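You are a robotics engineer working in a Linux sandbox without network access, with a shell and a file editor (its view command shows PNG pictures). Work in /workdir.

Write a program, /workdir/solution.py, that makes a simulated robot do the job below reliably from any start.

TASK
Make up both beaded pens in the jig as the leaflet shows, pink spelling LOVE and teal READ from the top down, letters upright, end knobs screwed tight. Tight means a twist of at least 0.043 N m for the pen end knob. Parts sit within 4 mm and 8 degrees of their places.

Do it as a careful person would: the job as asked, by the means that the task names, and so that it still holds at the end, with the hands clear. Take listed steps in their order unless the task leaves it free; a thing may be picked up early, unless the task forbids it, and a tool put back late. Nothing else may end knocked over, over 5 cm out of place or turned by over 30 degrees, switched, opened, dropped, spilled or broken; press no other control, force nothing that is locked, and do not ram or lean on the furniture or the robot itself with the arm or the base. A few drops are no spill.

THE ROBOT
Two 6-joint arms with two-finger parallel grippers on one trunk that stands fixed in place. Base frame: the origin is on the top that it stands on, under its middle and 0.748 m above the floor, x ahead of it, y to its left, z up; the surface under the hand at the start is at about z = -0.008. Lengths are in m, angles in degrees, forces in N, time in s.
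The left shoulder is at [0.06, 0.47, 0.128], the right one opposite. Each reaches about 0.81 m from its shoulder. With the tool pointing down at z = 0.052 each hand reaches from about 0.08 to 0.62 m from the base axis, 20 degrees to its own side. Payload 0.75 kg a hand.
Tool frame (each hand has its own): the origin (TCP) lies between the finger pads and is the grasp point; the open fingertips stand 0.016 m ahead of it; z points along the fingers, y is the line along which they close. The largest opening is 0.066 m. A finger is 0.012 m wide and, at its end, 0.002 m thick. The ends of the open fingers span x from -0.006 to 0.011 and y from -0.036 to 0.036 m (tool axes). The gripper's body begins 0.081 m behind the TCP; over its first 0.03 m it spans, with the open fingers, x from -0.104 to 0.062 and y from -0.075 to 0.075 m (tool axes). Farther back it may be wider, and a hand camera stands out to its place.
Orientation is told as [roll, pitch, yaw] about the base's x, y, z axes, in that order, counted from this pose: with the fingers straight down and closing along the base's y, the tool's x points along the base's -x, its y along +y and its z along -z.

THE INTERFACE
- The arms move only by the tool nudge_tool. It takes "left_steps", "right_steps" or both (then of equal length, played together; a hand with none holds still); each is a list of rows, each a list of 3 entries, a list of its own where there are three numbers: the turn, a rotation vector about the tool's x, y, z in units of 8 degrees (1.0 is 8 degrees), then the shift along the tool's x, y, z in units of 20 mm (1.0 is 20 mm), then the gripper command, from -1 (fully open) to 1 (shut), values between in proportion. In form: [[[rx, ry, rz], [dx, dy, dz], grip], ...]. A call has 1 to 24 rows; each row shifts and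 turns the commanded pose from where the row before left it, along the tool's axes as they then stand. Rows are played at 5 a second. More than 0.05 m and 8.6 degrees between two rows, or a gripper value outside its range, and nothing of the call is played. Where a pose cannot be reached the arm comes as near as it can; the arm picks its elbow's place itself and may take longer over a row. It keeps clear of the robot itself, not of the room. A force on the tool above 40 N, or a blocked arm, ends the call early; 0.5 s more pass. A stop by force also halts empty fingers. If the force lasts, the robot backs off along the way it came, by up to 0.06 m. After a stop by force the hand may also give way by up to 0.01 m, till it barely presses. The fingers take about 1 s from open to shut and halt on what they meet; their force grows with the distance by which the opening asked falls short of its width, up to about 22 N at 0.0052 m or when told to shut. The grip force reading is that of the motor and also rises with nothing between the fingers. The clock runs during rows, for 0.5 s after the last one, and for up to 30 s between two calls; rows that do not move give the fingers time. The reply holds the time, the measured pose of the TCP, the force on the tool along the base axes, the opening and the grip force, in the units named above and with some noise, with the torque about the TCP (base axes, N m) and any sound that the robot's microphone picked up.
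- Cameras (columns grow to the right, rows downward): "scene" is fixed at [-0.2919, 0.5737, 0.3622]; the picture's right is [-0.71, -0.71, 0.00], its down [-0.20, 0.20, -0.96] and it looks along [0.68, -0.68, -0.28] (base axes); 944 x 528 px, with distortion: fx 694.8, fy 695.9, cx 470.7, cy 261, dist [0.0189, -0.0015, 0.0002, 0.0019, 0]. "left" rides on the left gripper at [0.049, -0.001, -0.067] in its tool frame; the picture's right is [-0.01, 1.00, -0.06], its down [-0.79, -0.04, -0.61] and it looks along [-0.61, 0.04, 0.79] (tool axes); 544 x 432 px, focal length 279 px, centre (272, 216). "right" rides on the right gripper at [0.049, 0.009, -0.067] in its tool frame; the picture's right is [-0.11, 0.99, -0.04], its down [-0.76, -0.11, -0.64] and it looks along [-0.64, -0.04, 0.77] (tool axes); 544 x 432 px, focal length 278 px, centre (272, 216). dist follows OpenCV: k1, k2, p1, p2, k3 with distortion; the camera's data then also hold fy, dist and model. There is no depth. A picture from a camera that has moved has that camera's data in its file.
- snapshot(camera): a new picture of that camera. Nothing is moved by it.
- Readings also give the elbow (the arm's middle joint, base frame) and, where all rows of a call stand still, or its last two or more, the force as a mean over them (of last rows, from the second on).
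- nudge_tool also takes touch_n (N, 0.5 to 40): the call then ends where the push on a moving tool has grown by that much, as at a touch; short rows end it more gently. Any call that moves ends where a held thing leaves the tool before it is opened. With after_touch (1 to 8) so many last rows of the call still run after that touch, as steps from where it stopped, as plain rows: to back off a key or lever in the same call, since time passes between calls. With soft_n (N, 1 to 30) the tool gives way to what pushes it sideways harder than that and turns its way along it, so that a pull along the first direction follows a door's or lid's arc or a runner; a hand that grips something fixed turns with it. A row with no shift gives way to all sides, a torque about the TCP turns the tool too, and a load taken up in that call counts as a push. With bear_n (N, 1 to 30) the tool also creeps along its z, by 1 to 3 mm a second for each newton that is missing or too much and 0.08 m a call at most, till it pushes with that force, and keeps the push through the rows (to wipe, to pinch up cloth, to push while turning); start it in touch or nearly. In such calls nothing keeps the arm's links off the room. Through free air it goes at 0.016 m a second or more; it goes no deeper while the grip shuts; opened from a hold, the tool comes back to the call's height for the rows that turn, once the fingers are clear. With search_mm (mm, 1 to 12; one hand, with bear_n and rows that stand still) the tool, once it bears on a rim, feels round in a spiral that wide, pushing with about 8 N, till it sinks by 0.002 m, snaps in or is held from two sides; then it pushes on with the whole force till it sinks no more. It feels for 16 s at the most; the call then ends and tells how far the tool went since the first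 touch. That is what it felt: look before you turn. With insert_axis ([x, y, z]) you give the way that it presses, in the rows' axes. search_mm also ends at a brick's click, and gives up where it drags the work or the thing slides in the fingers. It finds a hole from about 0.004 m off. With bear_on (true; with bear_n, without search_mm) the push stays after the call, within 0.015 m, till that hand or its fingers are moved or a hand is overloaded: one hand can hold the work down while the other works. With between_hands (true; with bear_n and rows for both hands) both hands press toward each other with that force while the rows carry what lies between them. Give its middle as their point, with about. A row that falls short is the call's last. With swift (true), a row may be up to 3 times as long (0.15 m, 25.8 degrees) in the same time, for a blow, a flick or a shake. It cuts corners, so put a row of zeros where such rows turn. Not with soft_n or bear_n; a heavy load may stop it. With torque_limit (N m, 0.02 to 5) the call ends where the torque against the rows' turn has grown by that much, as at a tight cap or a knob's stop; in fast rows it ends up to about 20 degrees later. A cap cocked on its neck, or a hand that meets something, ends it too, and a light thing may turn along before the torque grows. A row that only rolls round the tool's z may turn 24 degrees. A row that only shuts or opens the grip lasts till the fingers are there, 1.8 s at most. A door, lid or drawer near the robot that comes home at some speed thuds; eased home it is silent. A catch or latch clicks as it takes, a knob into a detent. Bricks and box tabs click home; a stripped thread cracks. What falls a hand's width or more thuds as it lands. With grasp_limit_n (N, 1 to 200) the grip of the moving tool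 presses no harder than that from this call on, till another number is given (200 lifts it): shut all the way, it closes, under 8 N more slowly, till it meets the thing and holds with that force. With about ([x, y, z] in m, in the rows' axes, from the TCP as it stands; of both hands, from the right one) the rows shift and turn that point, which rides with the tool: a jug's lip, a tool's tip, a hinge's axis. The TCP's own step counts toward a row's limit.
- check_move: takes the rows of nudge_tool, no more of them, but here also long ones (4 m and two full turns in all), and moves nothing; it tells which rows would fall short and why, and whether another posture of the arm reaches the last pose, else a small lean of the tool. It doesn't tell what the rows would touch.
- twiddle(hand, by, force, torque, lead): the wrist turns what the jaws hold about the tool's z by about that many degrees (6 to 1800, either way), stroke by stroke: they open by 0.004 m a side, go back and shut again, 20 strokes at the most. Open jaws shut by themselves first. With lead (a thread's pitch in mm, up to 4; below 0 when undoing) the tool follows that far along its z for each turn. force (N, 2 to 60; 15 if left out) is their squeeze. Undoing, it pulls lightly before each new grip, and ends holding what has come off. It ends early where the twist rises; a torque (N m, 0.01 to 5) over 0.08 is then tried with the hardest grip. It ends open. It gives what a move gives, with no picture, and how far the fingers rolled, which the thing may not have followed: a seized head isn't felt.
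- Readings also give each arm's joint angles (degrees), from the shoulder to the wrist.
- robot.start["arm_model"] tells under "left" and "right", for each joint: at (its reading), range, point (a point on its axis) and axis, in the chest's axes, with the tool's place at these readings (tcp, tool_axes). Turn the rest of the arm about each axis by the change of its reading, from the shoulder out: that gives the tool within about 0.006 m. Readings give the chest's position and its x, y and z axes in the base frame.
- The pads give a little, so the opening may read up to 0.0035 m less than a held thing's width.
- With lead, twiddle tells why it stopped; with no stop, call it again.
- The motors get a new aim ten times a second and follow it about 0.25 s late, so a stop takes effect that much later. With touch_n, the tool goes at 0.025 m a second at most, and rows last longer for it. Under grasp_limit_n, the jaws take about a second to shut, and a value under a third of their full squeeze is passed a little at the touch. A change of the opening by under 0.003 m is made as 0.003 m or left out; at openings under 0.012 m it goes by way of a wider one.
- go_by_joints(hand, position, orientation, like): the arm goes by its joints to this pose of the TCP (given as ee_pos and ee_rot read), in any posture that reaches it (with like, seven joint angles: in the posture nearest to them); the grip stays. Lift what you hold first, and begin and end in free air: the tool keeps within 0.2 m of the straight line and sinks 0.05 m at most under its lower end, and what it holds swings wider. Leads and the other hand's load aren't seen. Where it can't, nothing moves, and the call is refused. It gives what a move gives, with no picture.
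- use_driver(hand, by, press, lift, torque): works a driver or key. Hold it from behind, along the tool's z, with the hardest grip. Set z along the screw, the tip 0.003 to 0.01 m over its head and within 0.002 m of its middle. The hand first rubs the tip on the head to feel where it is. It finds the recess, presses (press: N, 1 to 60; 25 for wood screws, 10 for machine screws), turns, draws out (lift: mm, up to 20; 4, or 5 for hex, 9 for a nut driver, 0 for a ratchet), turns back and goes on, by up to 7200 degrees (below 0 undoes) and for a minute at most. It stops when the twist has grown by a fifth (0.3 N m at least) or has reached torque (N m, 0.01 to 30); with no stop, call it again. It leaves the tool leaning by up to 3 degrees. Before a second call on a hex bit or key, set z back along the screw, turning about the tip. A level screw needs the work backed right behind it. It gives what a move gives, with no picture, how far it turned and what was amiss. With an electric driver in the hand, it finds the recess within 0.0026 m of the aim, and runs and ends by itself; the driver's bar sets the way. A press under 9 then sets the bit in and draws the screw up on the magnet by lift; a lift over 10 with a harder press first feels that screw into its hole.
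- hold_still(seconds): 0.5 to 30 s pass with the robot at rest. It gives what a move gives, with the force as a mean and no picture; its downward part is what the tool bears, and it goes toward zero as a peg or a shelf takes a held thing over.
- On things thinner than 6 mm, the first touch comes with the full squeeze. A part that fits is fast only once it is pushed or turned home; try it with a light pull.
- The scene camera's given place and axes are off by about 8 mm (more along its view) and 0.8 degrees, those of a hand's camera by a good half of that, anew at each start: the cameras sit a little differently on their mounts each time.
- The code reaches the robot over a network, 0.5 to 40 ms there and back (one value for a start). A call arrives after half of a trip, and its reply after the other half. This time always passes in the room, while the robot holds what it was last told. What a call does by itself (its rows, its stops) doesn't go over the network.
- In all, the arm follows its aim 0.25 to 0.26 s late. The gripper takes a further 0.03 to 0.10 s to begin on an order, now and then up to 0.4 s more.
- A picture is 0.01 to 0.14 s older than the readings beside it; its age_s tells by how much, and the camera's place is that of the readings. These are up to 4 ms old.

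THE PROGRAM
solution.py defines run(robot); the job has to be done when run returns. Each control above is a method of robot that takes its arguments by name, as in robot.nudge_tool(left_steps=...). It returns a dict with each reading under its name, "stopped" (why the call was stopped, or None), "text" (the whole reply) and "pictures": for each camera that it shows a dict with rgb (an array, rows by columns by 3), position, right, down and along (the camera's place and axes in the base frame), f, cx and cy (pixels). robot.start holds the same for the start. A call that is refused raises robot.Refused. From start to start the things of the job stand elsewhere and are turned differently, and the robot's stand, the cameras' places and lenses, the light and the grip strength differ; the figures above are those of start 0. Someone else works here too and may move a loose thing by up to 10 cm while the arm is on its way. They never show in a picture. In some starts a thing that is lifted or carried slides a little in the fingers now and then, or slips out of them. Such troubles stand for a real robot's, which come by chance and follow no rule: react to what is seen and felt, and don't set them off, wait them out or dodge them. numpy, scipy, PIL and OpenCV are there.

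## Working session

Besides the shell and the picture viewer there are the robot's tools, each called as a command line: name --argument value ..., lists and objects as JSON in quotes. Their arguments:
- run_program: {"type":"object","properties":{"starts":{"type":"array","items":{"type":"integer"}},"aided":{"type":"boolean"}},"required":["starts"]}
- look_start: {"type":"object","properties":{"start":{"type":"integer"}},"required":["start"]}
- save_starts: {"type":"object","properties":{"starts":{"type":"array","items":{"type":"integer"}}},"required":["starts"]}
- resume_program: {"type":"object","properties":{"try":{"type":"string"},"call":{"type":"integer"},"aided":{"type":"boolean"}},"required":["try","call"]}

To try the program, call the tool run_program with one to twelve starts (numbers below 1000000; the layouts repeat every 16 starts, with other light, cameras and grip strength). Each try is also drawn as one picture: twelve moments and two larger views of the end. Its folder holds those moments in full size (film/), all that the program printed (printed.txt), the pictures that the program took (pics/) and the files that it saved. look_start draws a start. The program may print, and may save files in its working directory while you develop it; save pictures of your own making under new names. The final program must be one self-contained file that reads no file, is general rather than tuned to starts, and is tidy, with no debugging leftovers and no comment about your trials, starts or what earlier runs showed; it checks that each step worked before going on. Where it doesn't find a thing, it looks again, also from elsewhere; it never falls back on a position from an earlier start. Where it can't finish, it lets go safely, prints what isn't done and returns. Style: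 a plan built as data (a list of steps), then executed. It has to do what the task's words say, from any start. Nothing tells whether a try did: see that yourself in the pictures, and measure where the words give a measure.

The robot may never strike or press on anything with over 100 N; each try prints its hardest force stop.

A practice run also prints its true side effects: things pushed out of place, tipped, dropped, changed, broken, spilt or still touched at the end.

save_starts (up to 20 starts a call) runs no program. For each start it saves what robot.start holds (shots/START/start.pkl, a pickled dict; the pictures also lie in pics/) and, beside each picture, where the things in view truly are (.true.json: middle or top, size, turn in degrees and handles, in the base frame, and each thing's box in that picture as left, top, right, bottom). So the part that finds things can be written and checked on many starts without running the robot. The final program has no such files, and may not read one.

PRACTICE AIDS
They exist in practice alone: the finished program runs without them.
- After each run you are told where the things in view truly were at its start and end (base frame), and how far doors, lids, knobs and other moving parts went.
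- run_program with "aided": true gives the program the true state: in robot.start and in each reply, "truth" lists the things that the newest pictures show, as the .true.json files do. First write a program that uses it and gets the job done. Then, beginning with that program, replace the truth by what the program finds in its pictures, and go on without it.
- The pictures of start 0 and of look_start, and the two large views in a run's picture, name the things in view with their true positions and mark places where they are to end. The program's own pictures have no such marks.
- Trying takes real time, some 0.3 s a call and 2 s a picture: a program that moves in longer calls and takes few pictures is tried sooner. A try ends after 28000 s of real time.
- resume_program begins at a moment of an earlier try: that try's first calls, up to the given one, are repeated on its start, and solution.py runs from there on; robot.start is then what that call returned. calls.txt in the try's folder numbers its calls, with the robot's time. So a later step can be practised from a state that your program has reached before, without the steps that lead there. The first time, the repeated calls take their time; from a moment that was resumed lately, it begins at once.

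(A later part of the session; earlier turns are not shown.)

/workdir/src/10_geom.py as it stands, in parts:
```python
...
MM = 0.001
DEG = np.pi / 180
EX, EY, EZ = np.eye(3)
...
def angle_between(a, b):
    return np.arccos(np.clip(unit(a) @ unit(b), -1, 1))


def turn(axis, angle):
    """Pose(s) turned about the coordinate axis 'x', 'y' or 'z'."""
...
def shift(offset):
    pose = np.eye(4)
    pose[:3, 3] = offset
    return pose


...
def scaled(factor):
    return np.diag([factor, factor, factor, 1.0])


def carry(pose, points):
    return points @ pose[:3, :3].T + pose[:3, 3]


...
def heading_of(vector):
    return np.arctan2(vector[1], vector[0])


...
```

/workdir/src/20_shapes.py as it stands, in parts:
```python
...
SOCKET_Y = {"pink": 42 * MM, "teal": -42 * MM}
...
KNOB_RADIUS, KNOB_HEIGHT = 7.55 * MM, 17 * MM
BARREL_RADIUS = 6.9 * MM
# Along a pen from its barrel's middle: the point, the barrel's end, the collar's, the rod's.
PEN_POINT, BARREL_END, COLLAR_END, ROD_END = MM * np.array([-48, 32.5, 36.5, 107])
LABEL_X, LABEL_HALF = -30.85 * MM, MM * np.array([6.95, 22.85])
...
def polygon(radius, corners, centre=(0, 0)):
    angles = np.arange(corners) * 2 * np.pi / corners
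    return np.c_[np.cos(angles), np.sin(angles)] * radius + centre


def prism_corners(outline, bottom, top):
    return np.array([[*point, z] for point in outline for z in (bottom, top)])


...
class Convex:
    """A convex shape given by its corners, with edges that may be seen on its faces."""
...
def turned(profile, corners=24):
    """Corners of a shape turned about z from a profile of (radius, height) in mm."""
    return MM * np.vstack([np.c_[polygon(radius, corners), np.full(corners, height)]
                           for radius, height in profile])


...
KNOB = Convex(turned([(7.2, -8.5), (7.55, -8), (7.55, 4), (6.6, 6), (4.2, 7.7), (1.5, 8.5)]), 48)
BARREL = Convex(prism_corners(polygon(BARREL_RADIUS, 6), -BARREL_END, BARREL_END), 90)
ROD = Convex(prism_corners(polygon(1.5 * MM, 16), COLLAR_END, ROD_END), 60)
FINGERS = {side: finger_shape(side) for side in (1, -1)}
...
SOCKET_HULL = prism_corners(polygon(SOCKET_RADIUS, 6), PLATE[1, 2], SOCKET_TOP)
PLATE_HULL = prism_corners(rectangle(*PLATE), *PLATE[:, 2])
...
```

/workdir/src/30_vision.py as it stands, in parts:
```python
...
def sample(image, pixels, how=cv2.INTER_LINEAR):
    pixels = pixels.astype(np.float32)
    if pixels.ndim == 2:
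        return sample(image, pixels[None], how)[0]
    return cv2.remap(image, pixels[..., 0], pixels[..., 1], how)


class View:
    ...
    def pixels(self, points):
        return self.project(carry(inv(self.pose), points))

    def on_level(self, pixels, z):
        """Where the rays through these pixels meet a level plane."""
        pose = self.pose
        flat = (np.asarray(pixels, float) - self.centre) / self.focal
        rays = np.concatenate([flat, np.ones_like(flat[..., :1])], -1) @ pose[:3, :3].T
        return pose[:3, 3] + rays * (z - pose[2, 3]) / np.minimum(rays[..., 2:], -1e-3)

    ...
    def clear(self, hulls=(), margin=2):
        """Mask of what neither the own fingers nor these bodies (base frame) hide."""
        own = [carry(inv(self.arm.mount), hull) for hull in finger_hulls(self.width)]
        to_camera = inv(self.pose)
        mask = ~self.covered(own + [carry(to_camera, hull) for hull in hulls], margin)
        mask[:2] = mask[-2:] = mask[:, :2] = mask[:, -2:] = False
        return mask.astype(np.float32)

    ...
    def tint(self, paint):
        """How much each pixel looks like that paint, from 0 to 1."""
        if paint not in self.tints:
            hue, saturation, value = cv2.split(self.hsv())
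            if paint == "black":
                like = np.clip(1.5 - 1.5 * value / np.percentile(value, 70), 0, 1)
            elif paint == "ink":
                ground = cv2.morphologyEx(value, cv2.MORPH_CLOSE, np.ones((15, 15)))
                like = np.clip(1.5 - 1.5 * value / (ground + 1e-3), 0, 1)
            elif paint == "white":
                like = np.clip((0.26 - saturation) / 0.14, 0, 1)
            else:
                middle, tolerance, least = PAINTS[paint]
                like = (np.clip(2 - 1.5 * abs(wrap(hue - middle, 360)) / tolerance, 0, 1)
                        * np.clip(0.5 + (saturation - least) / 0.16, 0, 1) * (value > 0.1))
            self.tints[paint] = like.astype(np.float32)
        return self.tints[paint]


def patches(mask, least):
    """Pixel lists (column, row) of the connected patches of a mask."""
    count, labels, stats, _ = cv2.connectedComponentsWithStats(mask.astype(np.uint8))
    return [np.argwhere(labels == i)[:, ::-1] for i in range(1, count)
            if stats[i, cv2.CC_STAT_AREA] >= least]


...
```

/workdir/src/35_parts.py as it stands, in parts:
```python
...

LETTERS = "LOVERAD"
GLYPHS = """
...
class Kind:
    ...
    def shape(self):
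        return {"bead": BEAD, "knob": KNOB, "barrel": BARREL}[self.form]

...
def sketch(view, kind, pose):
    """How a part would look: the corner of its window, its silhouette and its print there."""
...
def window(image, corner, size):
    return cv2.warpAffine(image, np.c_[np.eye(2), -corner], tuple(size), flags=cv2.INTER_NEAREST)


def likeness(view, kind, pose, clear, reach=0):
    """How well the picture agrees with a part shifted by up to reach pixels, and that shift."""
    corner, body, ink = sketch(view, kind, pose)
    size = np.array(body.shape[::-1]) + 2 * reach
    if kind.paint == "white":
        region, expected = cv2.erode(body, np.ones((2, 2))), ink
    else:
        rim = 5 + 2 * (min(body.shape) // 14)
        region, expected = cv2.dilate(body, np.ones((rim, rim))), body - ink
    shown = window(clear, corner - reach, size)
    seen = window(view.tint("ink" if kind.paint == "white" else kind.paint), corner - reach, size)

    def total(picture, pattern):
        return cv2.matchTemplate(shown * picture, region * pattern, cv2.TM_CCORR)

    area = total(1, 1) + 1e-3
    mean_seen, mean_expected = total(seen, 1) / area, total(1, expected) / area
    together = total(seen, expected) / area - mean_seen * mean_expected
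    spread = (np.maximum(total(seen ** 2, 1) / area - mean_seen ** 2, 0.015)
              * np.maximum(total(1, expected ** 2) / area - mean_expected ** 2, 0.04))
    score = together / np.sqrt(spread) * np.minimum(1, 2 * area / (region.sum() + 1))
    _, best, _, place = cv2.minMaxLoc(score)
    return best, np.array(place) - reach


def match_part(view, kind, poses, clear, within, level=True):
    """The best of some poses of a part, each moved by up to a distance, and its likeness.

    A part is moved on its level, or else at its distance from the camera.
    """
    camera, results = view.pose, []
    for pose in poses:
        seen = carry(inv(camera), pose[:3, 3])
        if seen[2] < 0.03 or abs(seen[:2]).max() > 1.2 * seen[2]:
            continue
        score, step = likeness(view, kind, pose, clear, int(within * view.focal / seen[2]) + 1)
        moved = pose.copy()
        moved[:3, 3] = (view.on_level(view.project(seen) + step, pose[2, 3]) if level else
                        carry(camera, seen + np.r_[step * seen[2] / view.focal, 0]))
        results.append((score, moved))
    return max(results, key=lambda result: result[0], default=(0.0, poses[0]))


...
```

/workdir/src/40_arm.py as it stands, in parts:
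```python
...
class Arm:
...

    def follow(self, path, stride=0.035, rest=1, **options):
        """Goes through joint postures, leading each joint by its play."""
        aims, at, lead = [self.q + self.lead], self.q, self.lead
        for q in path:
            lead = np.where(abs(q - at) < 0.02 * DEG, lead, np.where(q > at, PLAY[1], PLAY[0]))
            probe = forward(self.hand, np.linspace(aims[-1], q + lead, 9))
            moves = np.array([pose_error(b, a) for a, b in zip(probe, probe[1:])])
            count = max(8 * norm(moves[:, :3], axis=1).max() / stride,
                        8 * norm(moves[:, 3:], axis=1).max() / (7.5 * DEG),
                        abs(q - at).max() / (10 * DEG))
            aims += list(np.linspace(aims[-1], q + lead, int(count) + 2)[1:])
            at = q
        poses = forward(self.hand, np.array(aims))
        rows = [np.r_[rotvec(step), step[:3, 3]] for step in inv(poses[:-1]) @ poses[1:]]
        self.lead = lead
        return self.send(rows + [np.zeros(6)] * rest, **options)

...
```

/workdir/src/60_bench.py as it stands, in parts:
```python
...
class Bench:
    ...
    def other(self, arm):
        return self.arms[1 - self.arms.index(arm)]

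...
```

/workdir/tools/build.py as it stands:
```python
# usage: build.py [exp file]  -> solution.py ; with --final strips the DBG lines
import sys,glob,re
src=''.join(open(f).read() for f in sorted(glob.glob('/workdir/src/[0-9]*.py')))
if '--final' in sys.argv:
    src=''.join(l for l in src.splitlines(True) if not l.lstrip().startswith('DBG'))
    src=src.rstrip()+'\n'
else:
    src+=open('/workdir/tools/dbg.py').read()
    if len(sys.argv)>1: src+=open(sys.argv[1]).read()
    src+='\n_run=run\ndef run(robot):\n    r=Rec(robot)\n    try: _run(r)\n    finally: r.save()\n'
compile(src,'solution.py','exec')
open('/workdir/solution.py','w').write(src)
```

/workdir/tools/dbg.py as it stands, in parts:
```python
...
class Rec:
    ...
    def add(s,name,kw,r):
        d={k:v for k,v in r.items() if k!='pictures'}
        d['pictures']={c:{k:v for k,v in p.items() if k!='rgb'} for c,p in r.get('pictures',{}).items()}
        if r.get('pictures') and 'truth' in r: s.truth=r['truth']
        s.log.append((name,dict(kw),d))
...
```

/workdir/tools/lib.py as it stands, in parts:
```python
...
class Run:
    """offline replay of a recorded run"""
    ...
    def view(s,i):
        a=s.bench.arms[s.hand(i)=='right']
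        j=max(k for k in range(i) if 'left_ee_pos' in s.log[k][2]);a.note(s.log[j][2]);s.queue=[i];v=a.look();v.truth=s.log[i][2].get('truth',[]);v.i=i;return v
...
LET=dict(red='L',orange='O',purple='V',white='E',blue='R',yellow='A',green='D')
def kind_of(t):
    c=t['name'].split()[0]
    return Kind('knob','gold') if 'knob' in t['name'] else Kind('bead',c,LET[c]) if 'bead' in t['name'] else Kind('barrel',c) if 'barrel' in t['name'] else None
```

View /workdir/v/a.png

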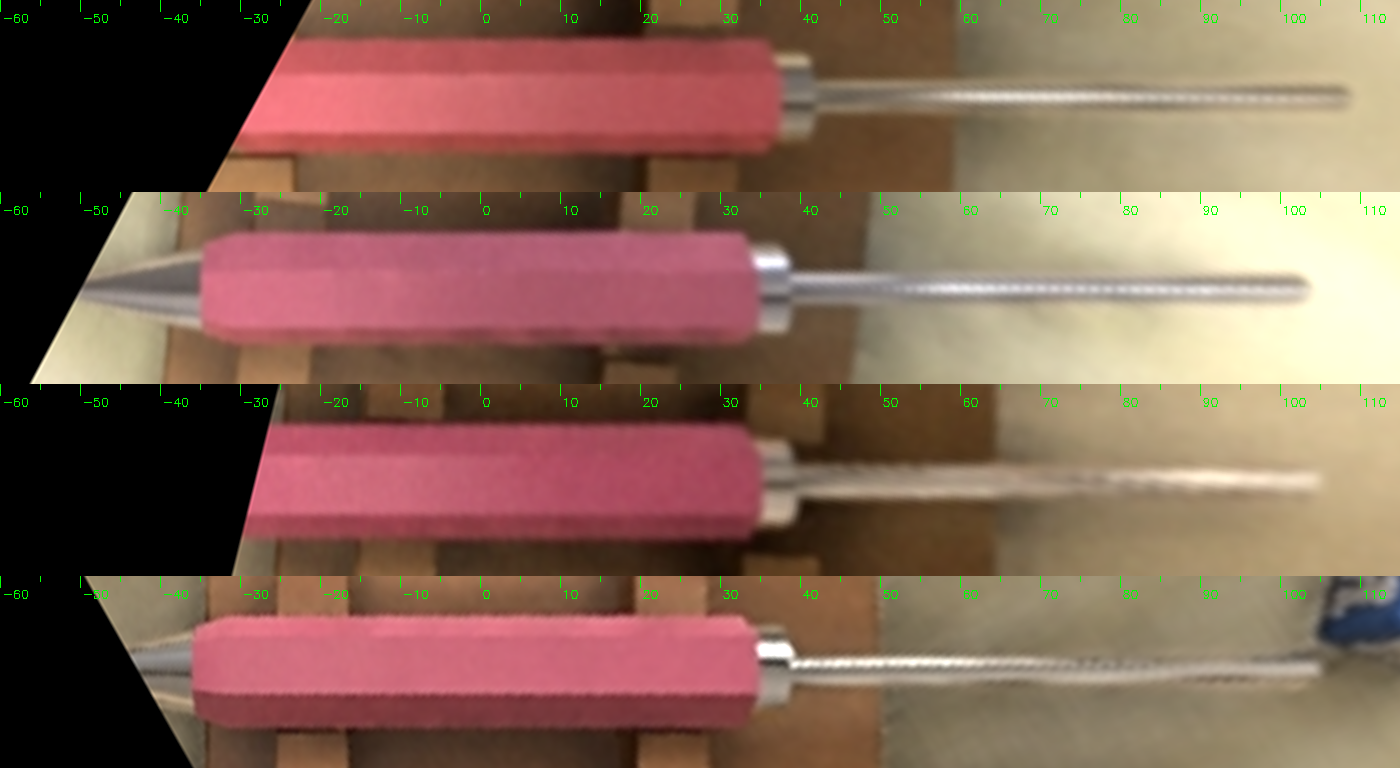

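```bash
cd /workdir
python - <<'E'
s=open('src/20_shapes.py').read()
s=s.replace("BARREL_RADIUS = 6.9 * MM","BARREL_RADIUS = 7 * MM").replace("[-48, 32.5, 36.5, 107]","[-51, 33, 37.5, 104]")
s=s.replace("BARREL = Convex(prism_corners(polygon(BARREL_RADIUS, 6), -BARREL_END, BARREL_END), 90)","BARREL = Convex(turned([(5.3, -34), (7, -30), (7, 33)], 6), 90)")
s=s.replace("ROD = Convex(prism_corners(polygon(1.5 * MM, 16), COLLAR_END, ROD_END), 60)","ROD = Convex(turned([(1.5, 37.5), (1.5, 103), (0.7, 104)], 16), 60)")
open('src/20_shapes.py','w').write(s)
s=open('src/40_arm.py').read()
s=s.replace("stride=0.035, rest=1,","stride=0.035, rest=2,")
open('src/40_arm.py','w').write(s)
s=open('src/35_parts.py').read()
s+='''def lying(kind, place, heading, tilt, level, size):
    """The pose of a part that rests on a level with its axis tilted toward a heading."""
    pose = turn("z", heading) @ turn("y", tilt) @ turn("z", 90 * DEG) @ scaled(size)
    return shift([*place[:2], level - carry(pose, kind.shape.corners)[:, 2].min()]) @ pose


def tilt_of(pose):
    return angle_between(pose[:3, 2], EZ)


def ways_to_lie(kind, place, level, size, tilts=(0, 90, 180), step=15):
    for tilt in tilts:
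        for heading in range(0, 360 if tilt == 90 else 90 if kind.form == "bead" else 1, step):
            yield lying(kind, place, heading * DEG, tilt * DEG, level, size)


def painted(view, kind, pose, clear):
    """The share of a part's plain surface that shows its paint."""
    corner, body, ink = sketch(view, kind, pose)
    plain = cv2.erode(body - ink, np.ones((2, 2))) * window(clear, corner, body.shape[::-1]) > 0.8
    return window(view.tint(kind.paint), corner, body.shape[::-1])[plain].sum() / (plain.sum() + 1)


def glimpses(view, kind, clear, level, size, tilts):
    """Likeness and rough pose of what may be parts of a kind in a view of the table."""
    mask = np.uint8(view.tint("ink" if kind.paint == "white" else kind.paint) * clear > 0.45)
    mask = cv2.morphologyEx(mask, cv2.MORPH_CLOSE, np.ones((5, 5), np.uint8))
    for patch in patches(mask, 10):
        points = view.on_level(patch, level + 8 * MM)
        middle = points.mean(0)
        breadth = np.sqrt(len(patch)) * carry(inv(view.pose), middle)[2] / view.focal
        if not (-0.02 < middle[0] < 0.64 and abs(middle[1]) < 0.66
                and norm(middle - view.pose[:3, 3]) < 0.42
                and breadth > (3 if kind.paint == "white" else 8) * MM):
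            continue
        if kind.form == "barrel":
            along = np.linalg.svd(points - middle, full_matrices=False)[2][0]
            poses = [lying(kind, middle, heading_of(along), 90 * DEG, level + 10 * MM, size)]
        elif breadth < 30 * MM:
            poses = list(ways_to_lie(kind, middle, level, size, tilts, 30))
        else:
            continue
        score, pose = match_part(view, kind, poses, clear, 7 * MM)
        score *= min(1, painted(view, kind, pose, clear) / 0.7)
        if score > 0.5:
            yield score, pose


'''
open('src/35_parts.py','w').write(s)
E
cat > tools/t11.py <<'E'
exec(open('tools/lib.py').read())
KINDS=[Kind('bead',c,l) for c,l in LET.items()]+[Kind('knob','gold'),Kind('barrel','pink'),Kind('barrel','teal')]
for s in (0,1,3,4,6,10,11,13):
    r=Run(f'011_start{s}');b=r.bench;t0=time.time();G=[]
    for i in r.snaps[6:18]:
        v=r.view(i);cl=v.clear([carry(b.jig@shift(y*EY),SOCKET_HULL) for y in SOCKET_Y.values()]+[carry(b.jig,PLATE_HULL)])
        for K in KINDS: G+=[(sc,K,P) for sc,P in glimpses(v,K,cl,b.level,b.size,(0,))]
    out=[];used=set()
    for t in r.state['things']:
        K=kind_of(t)
        if K is None: continue
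        near=[j for j,g in enumerate(G) if norm(g[2][:2,3]-t['centre'][:2])<(.04 if K.form=='barrel' else .017)];used|=set(near)
        ok=[G[j][0] for j in near if G[j][1]==K];bad=[(round(G[j][0],2),G[j][1].paint[:2]) for j in near if G[j][1]!=K]
        out.append(f"{K.paint[:2]}{len(ok)}:{max(ok,default=0):.2f}"+(f'!{max(bad)[1]}{max(bad)[0]:.2f}' if bad else ''))
    print(s,round(time.time()-t0,1),*out,'| false',*[f'{g[1].paint[:2]}{g[0]:.2f}@{g[2][0,3]:.2f},{g[2][1,3]:.2f}' for j,g in sorted(enumerate(G),key=lambda e:-e[1][0]) if j not in used][:7])
E
python tools/t11.py
```

```text
0 3.0 pi4:0.97!wh0.70 wh7:0.86 pu3:0.79!wh0.59 or4:0.83!go0.90 re2:0.80 te4:0.97!wh0.82 gr4:0.80!wh0.54 ye4:0.83!go0.87 wh9:0.84 bl3:0.81 go3:0.77!ye0.72 go4:0.75!ye0.69 | false go0.85@0.56,-0.10 go0.79@0.54,-0.01 wh0.78@0.53,0.11 wh0.77@0.52,0.48 re0.76@0.29,0.39 re0.75@0.29,0.39 wh0.72@0.41,0.50
1 3.3 pi2:0.97!wh0.60 wh4:0.74 pu4:0.76 or3:0.73 re2:0.75 te3:0.96!wh0.52 gr3:0.73!wh0.85 ye3:0.76!go0.84 wh4:0.77 bl3:0.72 go1:0.65!wh0.59 go2:0.59!wh0.64 | false wh0.84@0.53,-0.13 wh0.80@0.23,0.32 wh0.79@0.17,0.42 re0.78@0.26,0.08 wh0.75@0.20,0.11 go0.74@0.38,0.62 go0.73@0.59,-0.46
3 3.4 pi4:0.96 wh7:0.94 pu6:0.80 or3:0.82!go0.89 re4:0.75 te5:0.95!wh0.60 gr4:0.79 ye2:0.86!go0.93 wh8:0.87 bl5:0.73!wh0.57 go5:0.80!ye0.71 go1:0.76 | false wh0.87@0.61,0.20 go0.83@0.61,-0.07 re0.81@0.27,0.44 go0.77@0.55,0.06 re0.74@0.27,0.44 go0.72@0.55,0.08 wh0.70@0.30,0.32
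4 3.4 pi4:0.95 wh6:0.85 pu3:0.77!wh0.59 or4:0.82 re4:0.76!wh0.53 te4:0.89!or0.61 gr3:0.78 ye2:0.84!go0.89 wh6:0.82 bl4:0.78 go4:0.80!ye0.67 go2:0.77!ye0.68 | false re0.79@0.37,0.28 re0.75@0.37,0.28 re0.73@0.37,0.29 re0.71@0.44,0.44 re0.68@0.37,0.29 wh0.66@0.17,-0.50 wh0.65@0.58,-0.09
6 3.2 pi1:0.89 wh7:0.90 pu2:0.79!wh0.52 or4:0.85!go0.86 re5:0.75 te1:0.92!wh0.56 gr5:0.84!wh0.56 ye4:0.83!go0.94 wh5:0.84 bl4:0.76 go4:0.89!ye0.73 go2:0.86!ye0.75 | false re0.69@0.29,0.45 re0.66@0.29,0.45 go0.65@0.58,-0.18 wh0.62@0.18,-0.66 wh0.61@0.17,-0.37 or0.61@0.58,-0.18 wh0.59@0.21,-0.55
10 3.6 pi2:0.93!wh0.60 wh7:0.79 pu3:0.73!wh0.60 or4:0.74 re5:0.78!wh0.51 te3:0.89 gr2:0.53 ye4:0.77!go0.84 wh5:0.77 bl4:0.69 go2:0.69!ye0.55 go5:0.85!ye0.66 | false wh0.84@0.35,0.27 wh0.78@0.50,0.35 re0.76@0.27,0.23 re0.76@0.27,0.24 re0.73@0.28,0.24 re0.72@0.35,0.44 re0.71@0.27,0.23
11 3.0 pi3:0.95 wh5:0.84 pu5:0.79 or3:0.89!go0.89 re5:0.78 te3:0.93!wh0.57 gr3:0.80 ye5:0.87!go0.92 wh8:0.88 bl5:0.85 go4:0.76!ye0.80 go1:0.77!ye0.72 | false go0.89@0.57,-0.09 wh0.86@0.52,0.20 go0.84@0.54,0.04 go0.84@0.57,-0.16 re0.79@0.28,0.43 re0.74@0.28,0.44 ye0.72@0.54,0.00
13 3.1 pi4:0.94 wh9:0.89 pu4:0.75 or4:0.84!go0.58 re4:0.83 te5:0.85 gr3:0.74 ye4:0.83!go0.91 wh5:0.74 bl1:0.78 go4:0.78!ye0.68 go3:0.70!ye0.57 | false go0.83@0.60,-0.18 wh0.81@0.16,0.37 re0.79@0.28,0.41 go0.78@0.56,-0.10 go0.77@0.59,-0.21 re0.76@0.28,0.41 go0.75@0.57,-0.05
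```

```bash
cd /workdir && python - <<'E'
s=open('src/35_parts.py').read()
a=s.index('def likeness');b=s.index('def match_part')
s=s[:a]+'''def correlation(seen, shown, expected, region):
    """Correlation of a pattern with what a picture shows of its region, for every shift."""
    def total(picture, pattern):
        return cv2.matchTemplate(shown * picture, region * pattern, cv2.TM_CCORR)

    area = np.maximum(total(1, 1), 1)
    mean_seen, mean_expected = total(seen, 1) / area, total(1, expected) / area
    together = total(seen, expected) / area - mean_seen * mean_expected
    spread = (np.maximum(total(seen ** 2, 1) / area - mean_seen ** 2, 0.015)
              * np.maximum(total(1, expected ** 2) / area - mean_expected ** 2, 0.025))
    return together / np.sqrt(spread) * np.minimum(1, 2 * area / (region.sum() + 1))


def likeness(view, kind, pose, clear, reach=0):
    """How well the picture agrees with a part shifted by up to reach pixels, and that shift."""
    corner, body, ink = sketch(view, kind, pose)
    shown, paint, dark = (window(image, corner - reach, np.add(body.shape[::-1], 2 * reach))
                          for image in (clear, view.tint(kind.paint), view.tint("ink")))
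    rim = 5 + 2 * (min(body.shape) // 14)
    scores = []
    if kind.paint != "white":
        scores.append(correlation(paint, shown, body - 0.6 * ink,
                                  cv2.dilate(body, np.ones((rim, rim)))))
    if kind.form == "bead":
        marks = dark if kind.paint in DARK_LETTERED else 1 - paint * (1 - view.tint("pit"))
        scores.append(correlation(marks, shown, ink, cv2.erode(body, np.ones((3, 3)))))
    _, best, _, place = cv2.minMaxLoc(np.mean(scores, 0))
    return best, np.array(place) - reach


'''+s[b:]
s=s.replace('LETTERS = "LOVERAD"','DARK_LETTERED = ("white", "orange", "yellow")\nLETTERS = "LOVERAD"')
a=s.index('def painted');b=s.index('def glimpses')
s=s[:a]+'''def fitting_colours(view, kind, pose, clear):
    """From 0 to 1: whether a part's plain surface shows its paint, with bare table round it."""
    corner, body, ink = sketch(view, kind, pose)

    def share(paint, region):
        region = region * window(clear, corner, body.shape[::-1]) > 0.8
        return (window(view.tint(paint), corner, body.shape[::-1])[region].sum() + 2) / (region.sum() + 2)

    return (min(1, share(kind.paint, cv2.erode(body - ink, np.ones((2, 2)))) / 0.6)
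            * min(1, 0.7 + 0.5 * share("white", 1 - cv2.dilate(body, np.ones((5, 5))))))


def judge(view, kind, poses, clear, within):
    """The best of some poses of a part on the table, with a mark from 0 to 1."""
    score, pose = match_part(view, kind, poses, clear, within)
    return score and score * fitting_colours(view, kind, pose, clear), pose


'''+s[b:]
s=s.replace('''        score, pose = match_part(view, kind, poses, clear, 7 * MM)
        score *= min(1, painted(view, kind, pose, clear) / 0.7)
        if score > 0.5:''','''        score, pose = judge(view, kind, poses, clear, 7 * MM)
        if score > 0.45:''')
s+='''def sightings(scenes, kind, level, size, tilts=(0,)):
    """Marks and poses, best first, of what looks like a kind of part in all views that show it.

    Each scene is a view with the mask of where the table is seen in it.
    """
    guesses = [guess for view, clear in scenes
               for guess in glimpses(view, kind, clear, level, size, tilts)]
    results = []
    for _, pose in sorted(guesses, key=lambda guess: -guess[0]):
        if all(norm(pose[:3, 3] - other[:3, 3]) > 12 * MM for _, other in results):
            corners = carry(pose, kind.shape.corners)
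            marks = [judge(view, kind, [pose], clear, 3 * MM)[0] for view, clear in scenes
                     if sample(clear, view.pixels(corners)).mean() > 0.7
                     and norm(pose[:3, 3] - view.pose[:3, 3]) < 0.42]
            results.append((np.mean(marks) if marks else 0.4, pose))
    return sorted(results, key=lambda result: -result[0])


'''
open('src/35_parts.py','w').write(s)
s=open('src/30_vision.py').read()
s=s.replace('''            elif paint == "ink":
                ground = cv2.morphologyEx(value, cv2.MORPH_CLOSE, np.ones((15, 15)))
                like = np.clip(1.5 - 1.5 * value / (ground + 1e-3), 0, 1)
            elif paint == "white":
                like = np.clip((0.26 - saturation) / 0.14, 0, 1)
''','''            elif paint in ("ink", "pit"):
                light = value if paint == "ink" else value * saturation
                ground = cv2.morphologyEx(light, cv2.MORPH_CLOSE, np.ones((15, 15)))
                like = np.clip(1.5 - 1.5 * light / (ground + 1e-3), 0, 1)
            elif paint == "white":
                like = (np.clip((0.4 - saturation) / 0.12, 0, 1)
                        * np.clip(5 * value / np.percentile(value, 70) - 1.7, 0, 1))
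''')
open('src/30_vision.py','w').write(s)
E
cat > tools/t11.py <<'E'
exec(open('tools/lib.py').read())
KINDS=[Kind('bead',c,l) for c,l in LET.items()]+[Kind('knob','gold'),Kind('barrel','pink'),Kind('barrel','teal')]
for s in (0,1,3,4,6,10,11,13):
    r=Run(f'011_start{s}');b=r.bench;t0=time.time();G=[]
    SC=[(v,v.clear([carry(b.jig@shift(y*EY),SOCKET_HULL) for y in SOCKET_Y.values()]+[carry(b.jig,PLATE_HULL)])) for v in map(r.view,r.snaps[6:18])]
    out=[]
    for K in KINDS:
        o=K.paint[:2]
        for sc,P in sightings(SC,K,b.level,b.size)[:{'white':3,'gold':5}.get(K.paint,2)]:
            t=min(r.state['things'],key=lambda t:norm(P[:2,3]-t['centre'][:2])-.025*(K.form=='barrel' and kind_of(t)==K));d=norm(P[:2,3]-t['centre'][:2])
            o+=f' {sc*100:.0f}'+('' if kind_of(t)==K and d<.04 else t['name'][:2] if d<.04 else '?')
        out.append(o)
    print(s,round(time.time()-t0,1),' | '.join(out))
E
python tools/t11.py
```

```text
Traceback (most recent call last):
  File "/workdir/tools/t11.py", line 9, in <module>
    for sc,P in sightings(SC,K,b.level,b.size)[:{'white':3,'gold':5}.get(K.paint,2)]:
                ~~~~~~~~~^^^^^^^^^^^^^^^^^^^^^
  File "<string>", line 673, in sightings
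  File "<string>", line 662, in glimpses
  File "<string>", line 639, in judge
  File "<string>", line 584, in match_part
  File "<string>", line 568, in likeness
ValueError: operands could not be broadcast together with shapes (51,53) (432,544) 
```

```bash
cd /workdir && python - <<'E'
s=open('src/35_parts.py').read()
s=s.replace('''    shown, paint, dark = (window(image, corner - reach, np.add(body.shape[::-1], 2 * reach))
                          for image in (clear, view.tint(kind.paint), view.tint("ink")))
''','''    images = clear, view.tint(kind.paint), view.tint("ink" if kind.paint == "white" else "pit")
    shown, paint, marks = (window(image, corner - reach, np.add(body.shape[::-1], 2 * reach))
                           for image in images)
''')
s=s.replace('''        marks = dark if kind.paint in DARK_LETTERED else 1 - paint * (1 - view.tint("pit"))
''','').replace('DARK_LETTERED = ("white", "orange", "yellow")\n','')
open('src/35_parts.py','w').write(s)
E
python tools/t11.py
```

```text
0 4.4 re 84 51fl | or 65 | pu 67 | wh 83 79 64pi | bl 75 | ye 72 48pe | gr 78 | go 88or 84ye 73 70 62? | pi 82 | te 92
1 4.4 re 74 56fl | or 59 40? | pu 69 | wh 77 75 70? | bl 72 | ye 66 | gr 71 | go 78ye 72? 66? 63? 60? | pi 91 51 | te 92 19?
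3 4.5 re 74 50fl | or 72 46? | pu 63 | wh 87 77 67? | bl 62 | ye 71 27pe | gr 77 | go 92ye 88or 77? 77? 76 | pi 76 | te 85
4 4.1 re 73 41fl | or 59 | pu 64 | wh 81 79 66? | bl 69 | ye 76 38pe | gr 77 | go 88ye 77 76 56or 41he | pi 78 | te 82
6 3.8 re 77 53fl | or 76 | pu 72 | wh 86 85 66gr | bl 69 | ye 74 28pe | gr 74 | go 91ye 86 85 77or 67? | pi 77 | te 83
10 4.2 re 73 50fl | or 60 12le | pu 63 | wh 80 74gr 73 | bl 56 | ye 57 49pe | gr 59 | go 81ye 71 67 66le 65? | pi 81 | te 81
11 3.8 re 73 54fl | or 80 | pu 64 | wh 85 83 62? | bl 65 | ye 74 59? | gr 74 | go 86ye 77 75 67or 64? | pi 74 | te 78
13 3.6 re 85 51fl | or 75 | pu 69 | wh 85 76 68? | bl 78 | ye 76 | gr 72 | go 89ye 76? 73 70? 66 | pi 80 | te 72
```

```bash
cd /workdir && cat > tools/t12.py <<'E'
exec(open('tools/lib.py').read())
KINDS=[Kind('bead',c,l) for c,l in LET.items()]+[Kind('knob','gold')]
R={}
for s in (0,1,3,4,6,10,11,13):
    r=Run(f'011_start{s}');b=r.bench
    for t,k,i in r.state['marks']:
        K=kind_of(t)
        if k!='hover' or K.form=='barrel': continue
        v=r.view(i);cl=v.clear([carry(b.jig@shift(y*EY),SOCKET_HULL) for y in SOCKET_Y.values()]+[carry(b.jig,PLATE_HULL)])
        J=lambda K,tl:judge(v,K,list(ways_to_lie(K,t['centre'],b.level,b.size,(tl,))),cl,.012)[0]
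        rv=max((J(k,0),k.paint[:2]) for k in KINDS if k!=K)
        R.setdefault(K.paint,[]).append('%d/%d/%d/%d%s'%(J(K,0)*100,J(K,90)*100,J(K,180)*100,rv[0]*100,rv[1]))
for k,v in R.items(): print(k,*v)
E
time python tools/t12.py
```

```text
green 88/62/85/27wh 75/57/74/33wh 82/54/79/39wh 84/57/81/20wh 83/57/80/55wh 81/51/78/56wh 74/56/73/19wh 78/51/75/35wh
orange 92/69/92/74go 87/63/87/59go 90/69/90/73go 90/65/90/43go 89/68/89/67go 86/64/86/36go 86/63/86/15go 94/69/94/56go
white 86/48/75/0ye 87/50/75/0ye 90/50/78/0ye 89/45/76/0bl 85/61/77/0gr 88/59/76/0gr 90/58/80/0bl 89/57/78/0bl 91/57/79/0bl 91/55/76/0bl 91/63/78/0bl 88/61/77/0bl 84/61/74/9go 89/68/77/0bl 90/65/78/0re 89/63/76/0bl
yellow 86/68/82/77go 85/63/80/80go 91/67/83/81go 86/65/83/82go 90/69/84/85go 86/64/79/83go 89/66/81/78go 91/63/79/77go
blue 86/61/85/55wh 86/64/84/56wh 80/51/78/13wh 80/57/79/23wh 86/60/83/13wh 78/52/77/37wh 82/57/82/51wh 86/59/86/50wh
purple 72/54/66/26wh 88/68/79/32wh 78/50/66/49wh 85/61/76/52wh 81/55/71/51wh 80/58/71/48wh 83/65/79/50wh 85/60/73/36wh
gold 81/75/74/40ye 80/74/75/45wh 80/75/75/53wh 82/76/74/51wh 87/79/79/56wh 81/75/73/44wh 80/74/71/46wh 81/75/72/52wh 80/75/72/66wh
red 87/52/72/14wh 80/57/71/49wh 80/53/70/24wh 84/51/72/20wh 87/53/73/62wh 83/59/71/40wh 87/53/73/56wh 84/53/73/18wh
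real	0m42.083s
user	0m42.146s
sys	0m0.314s
```

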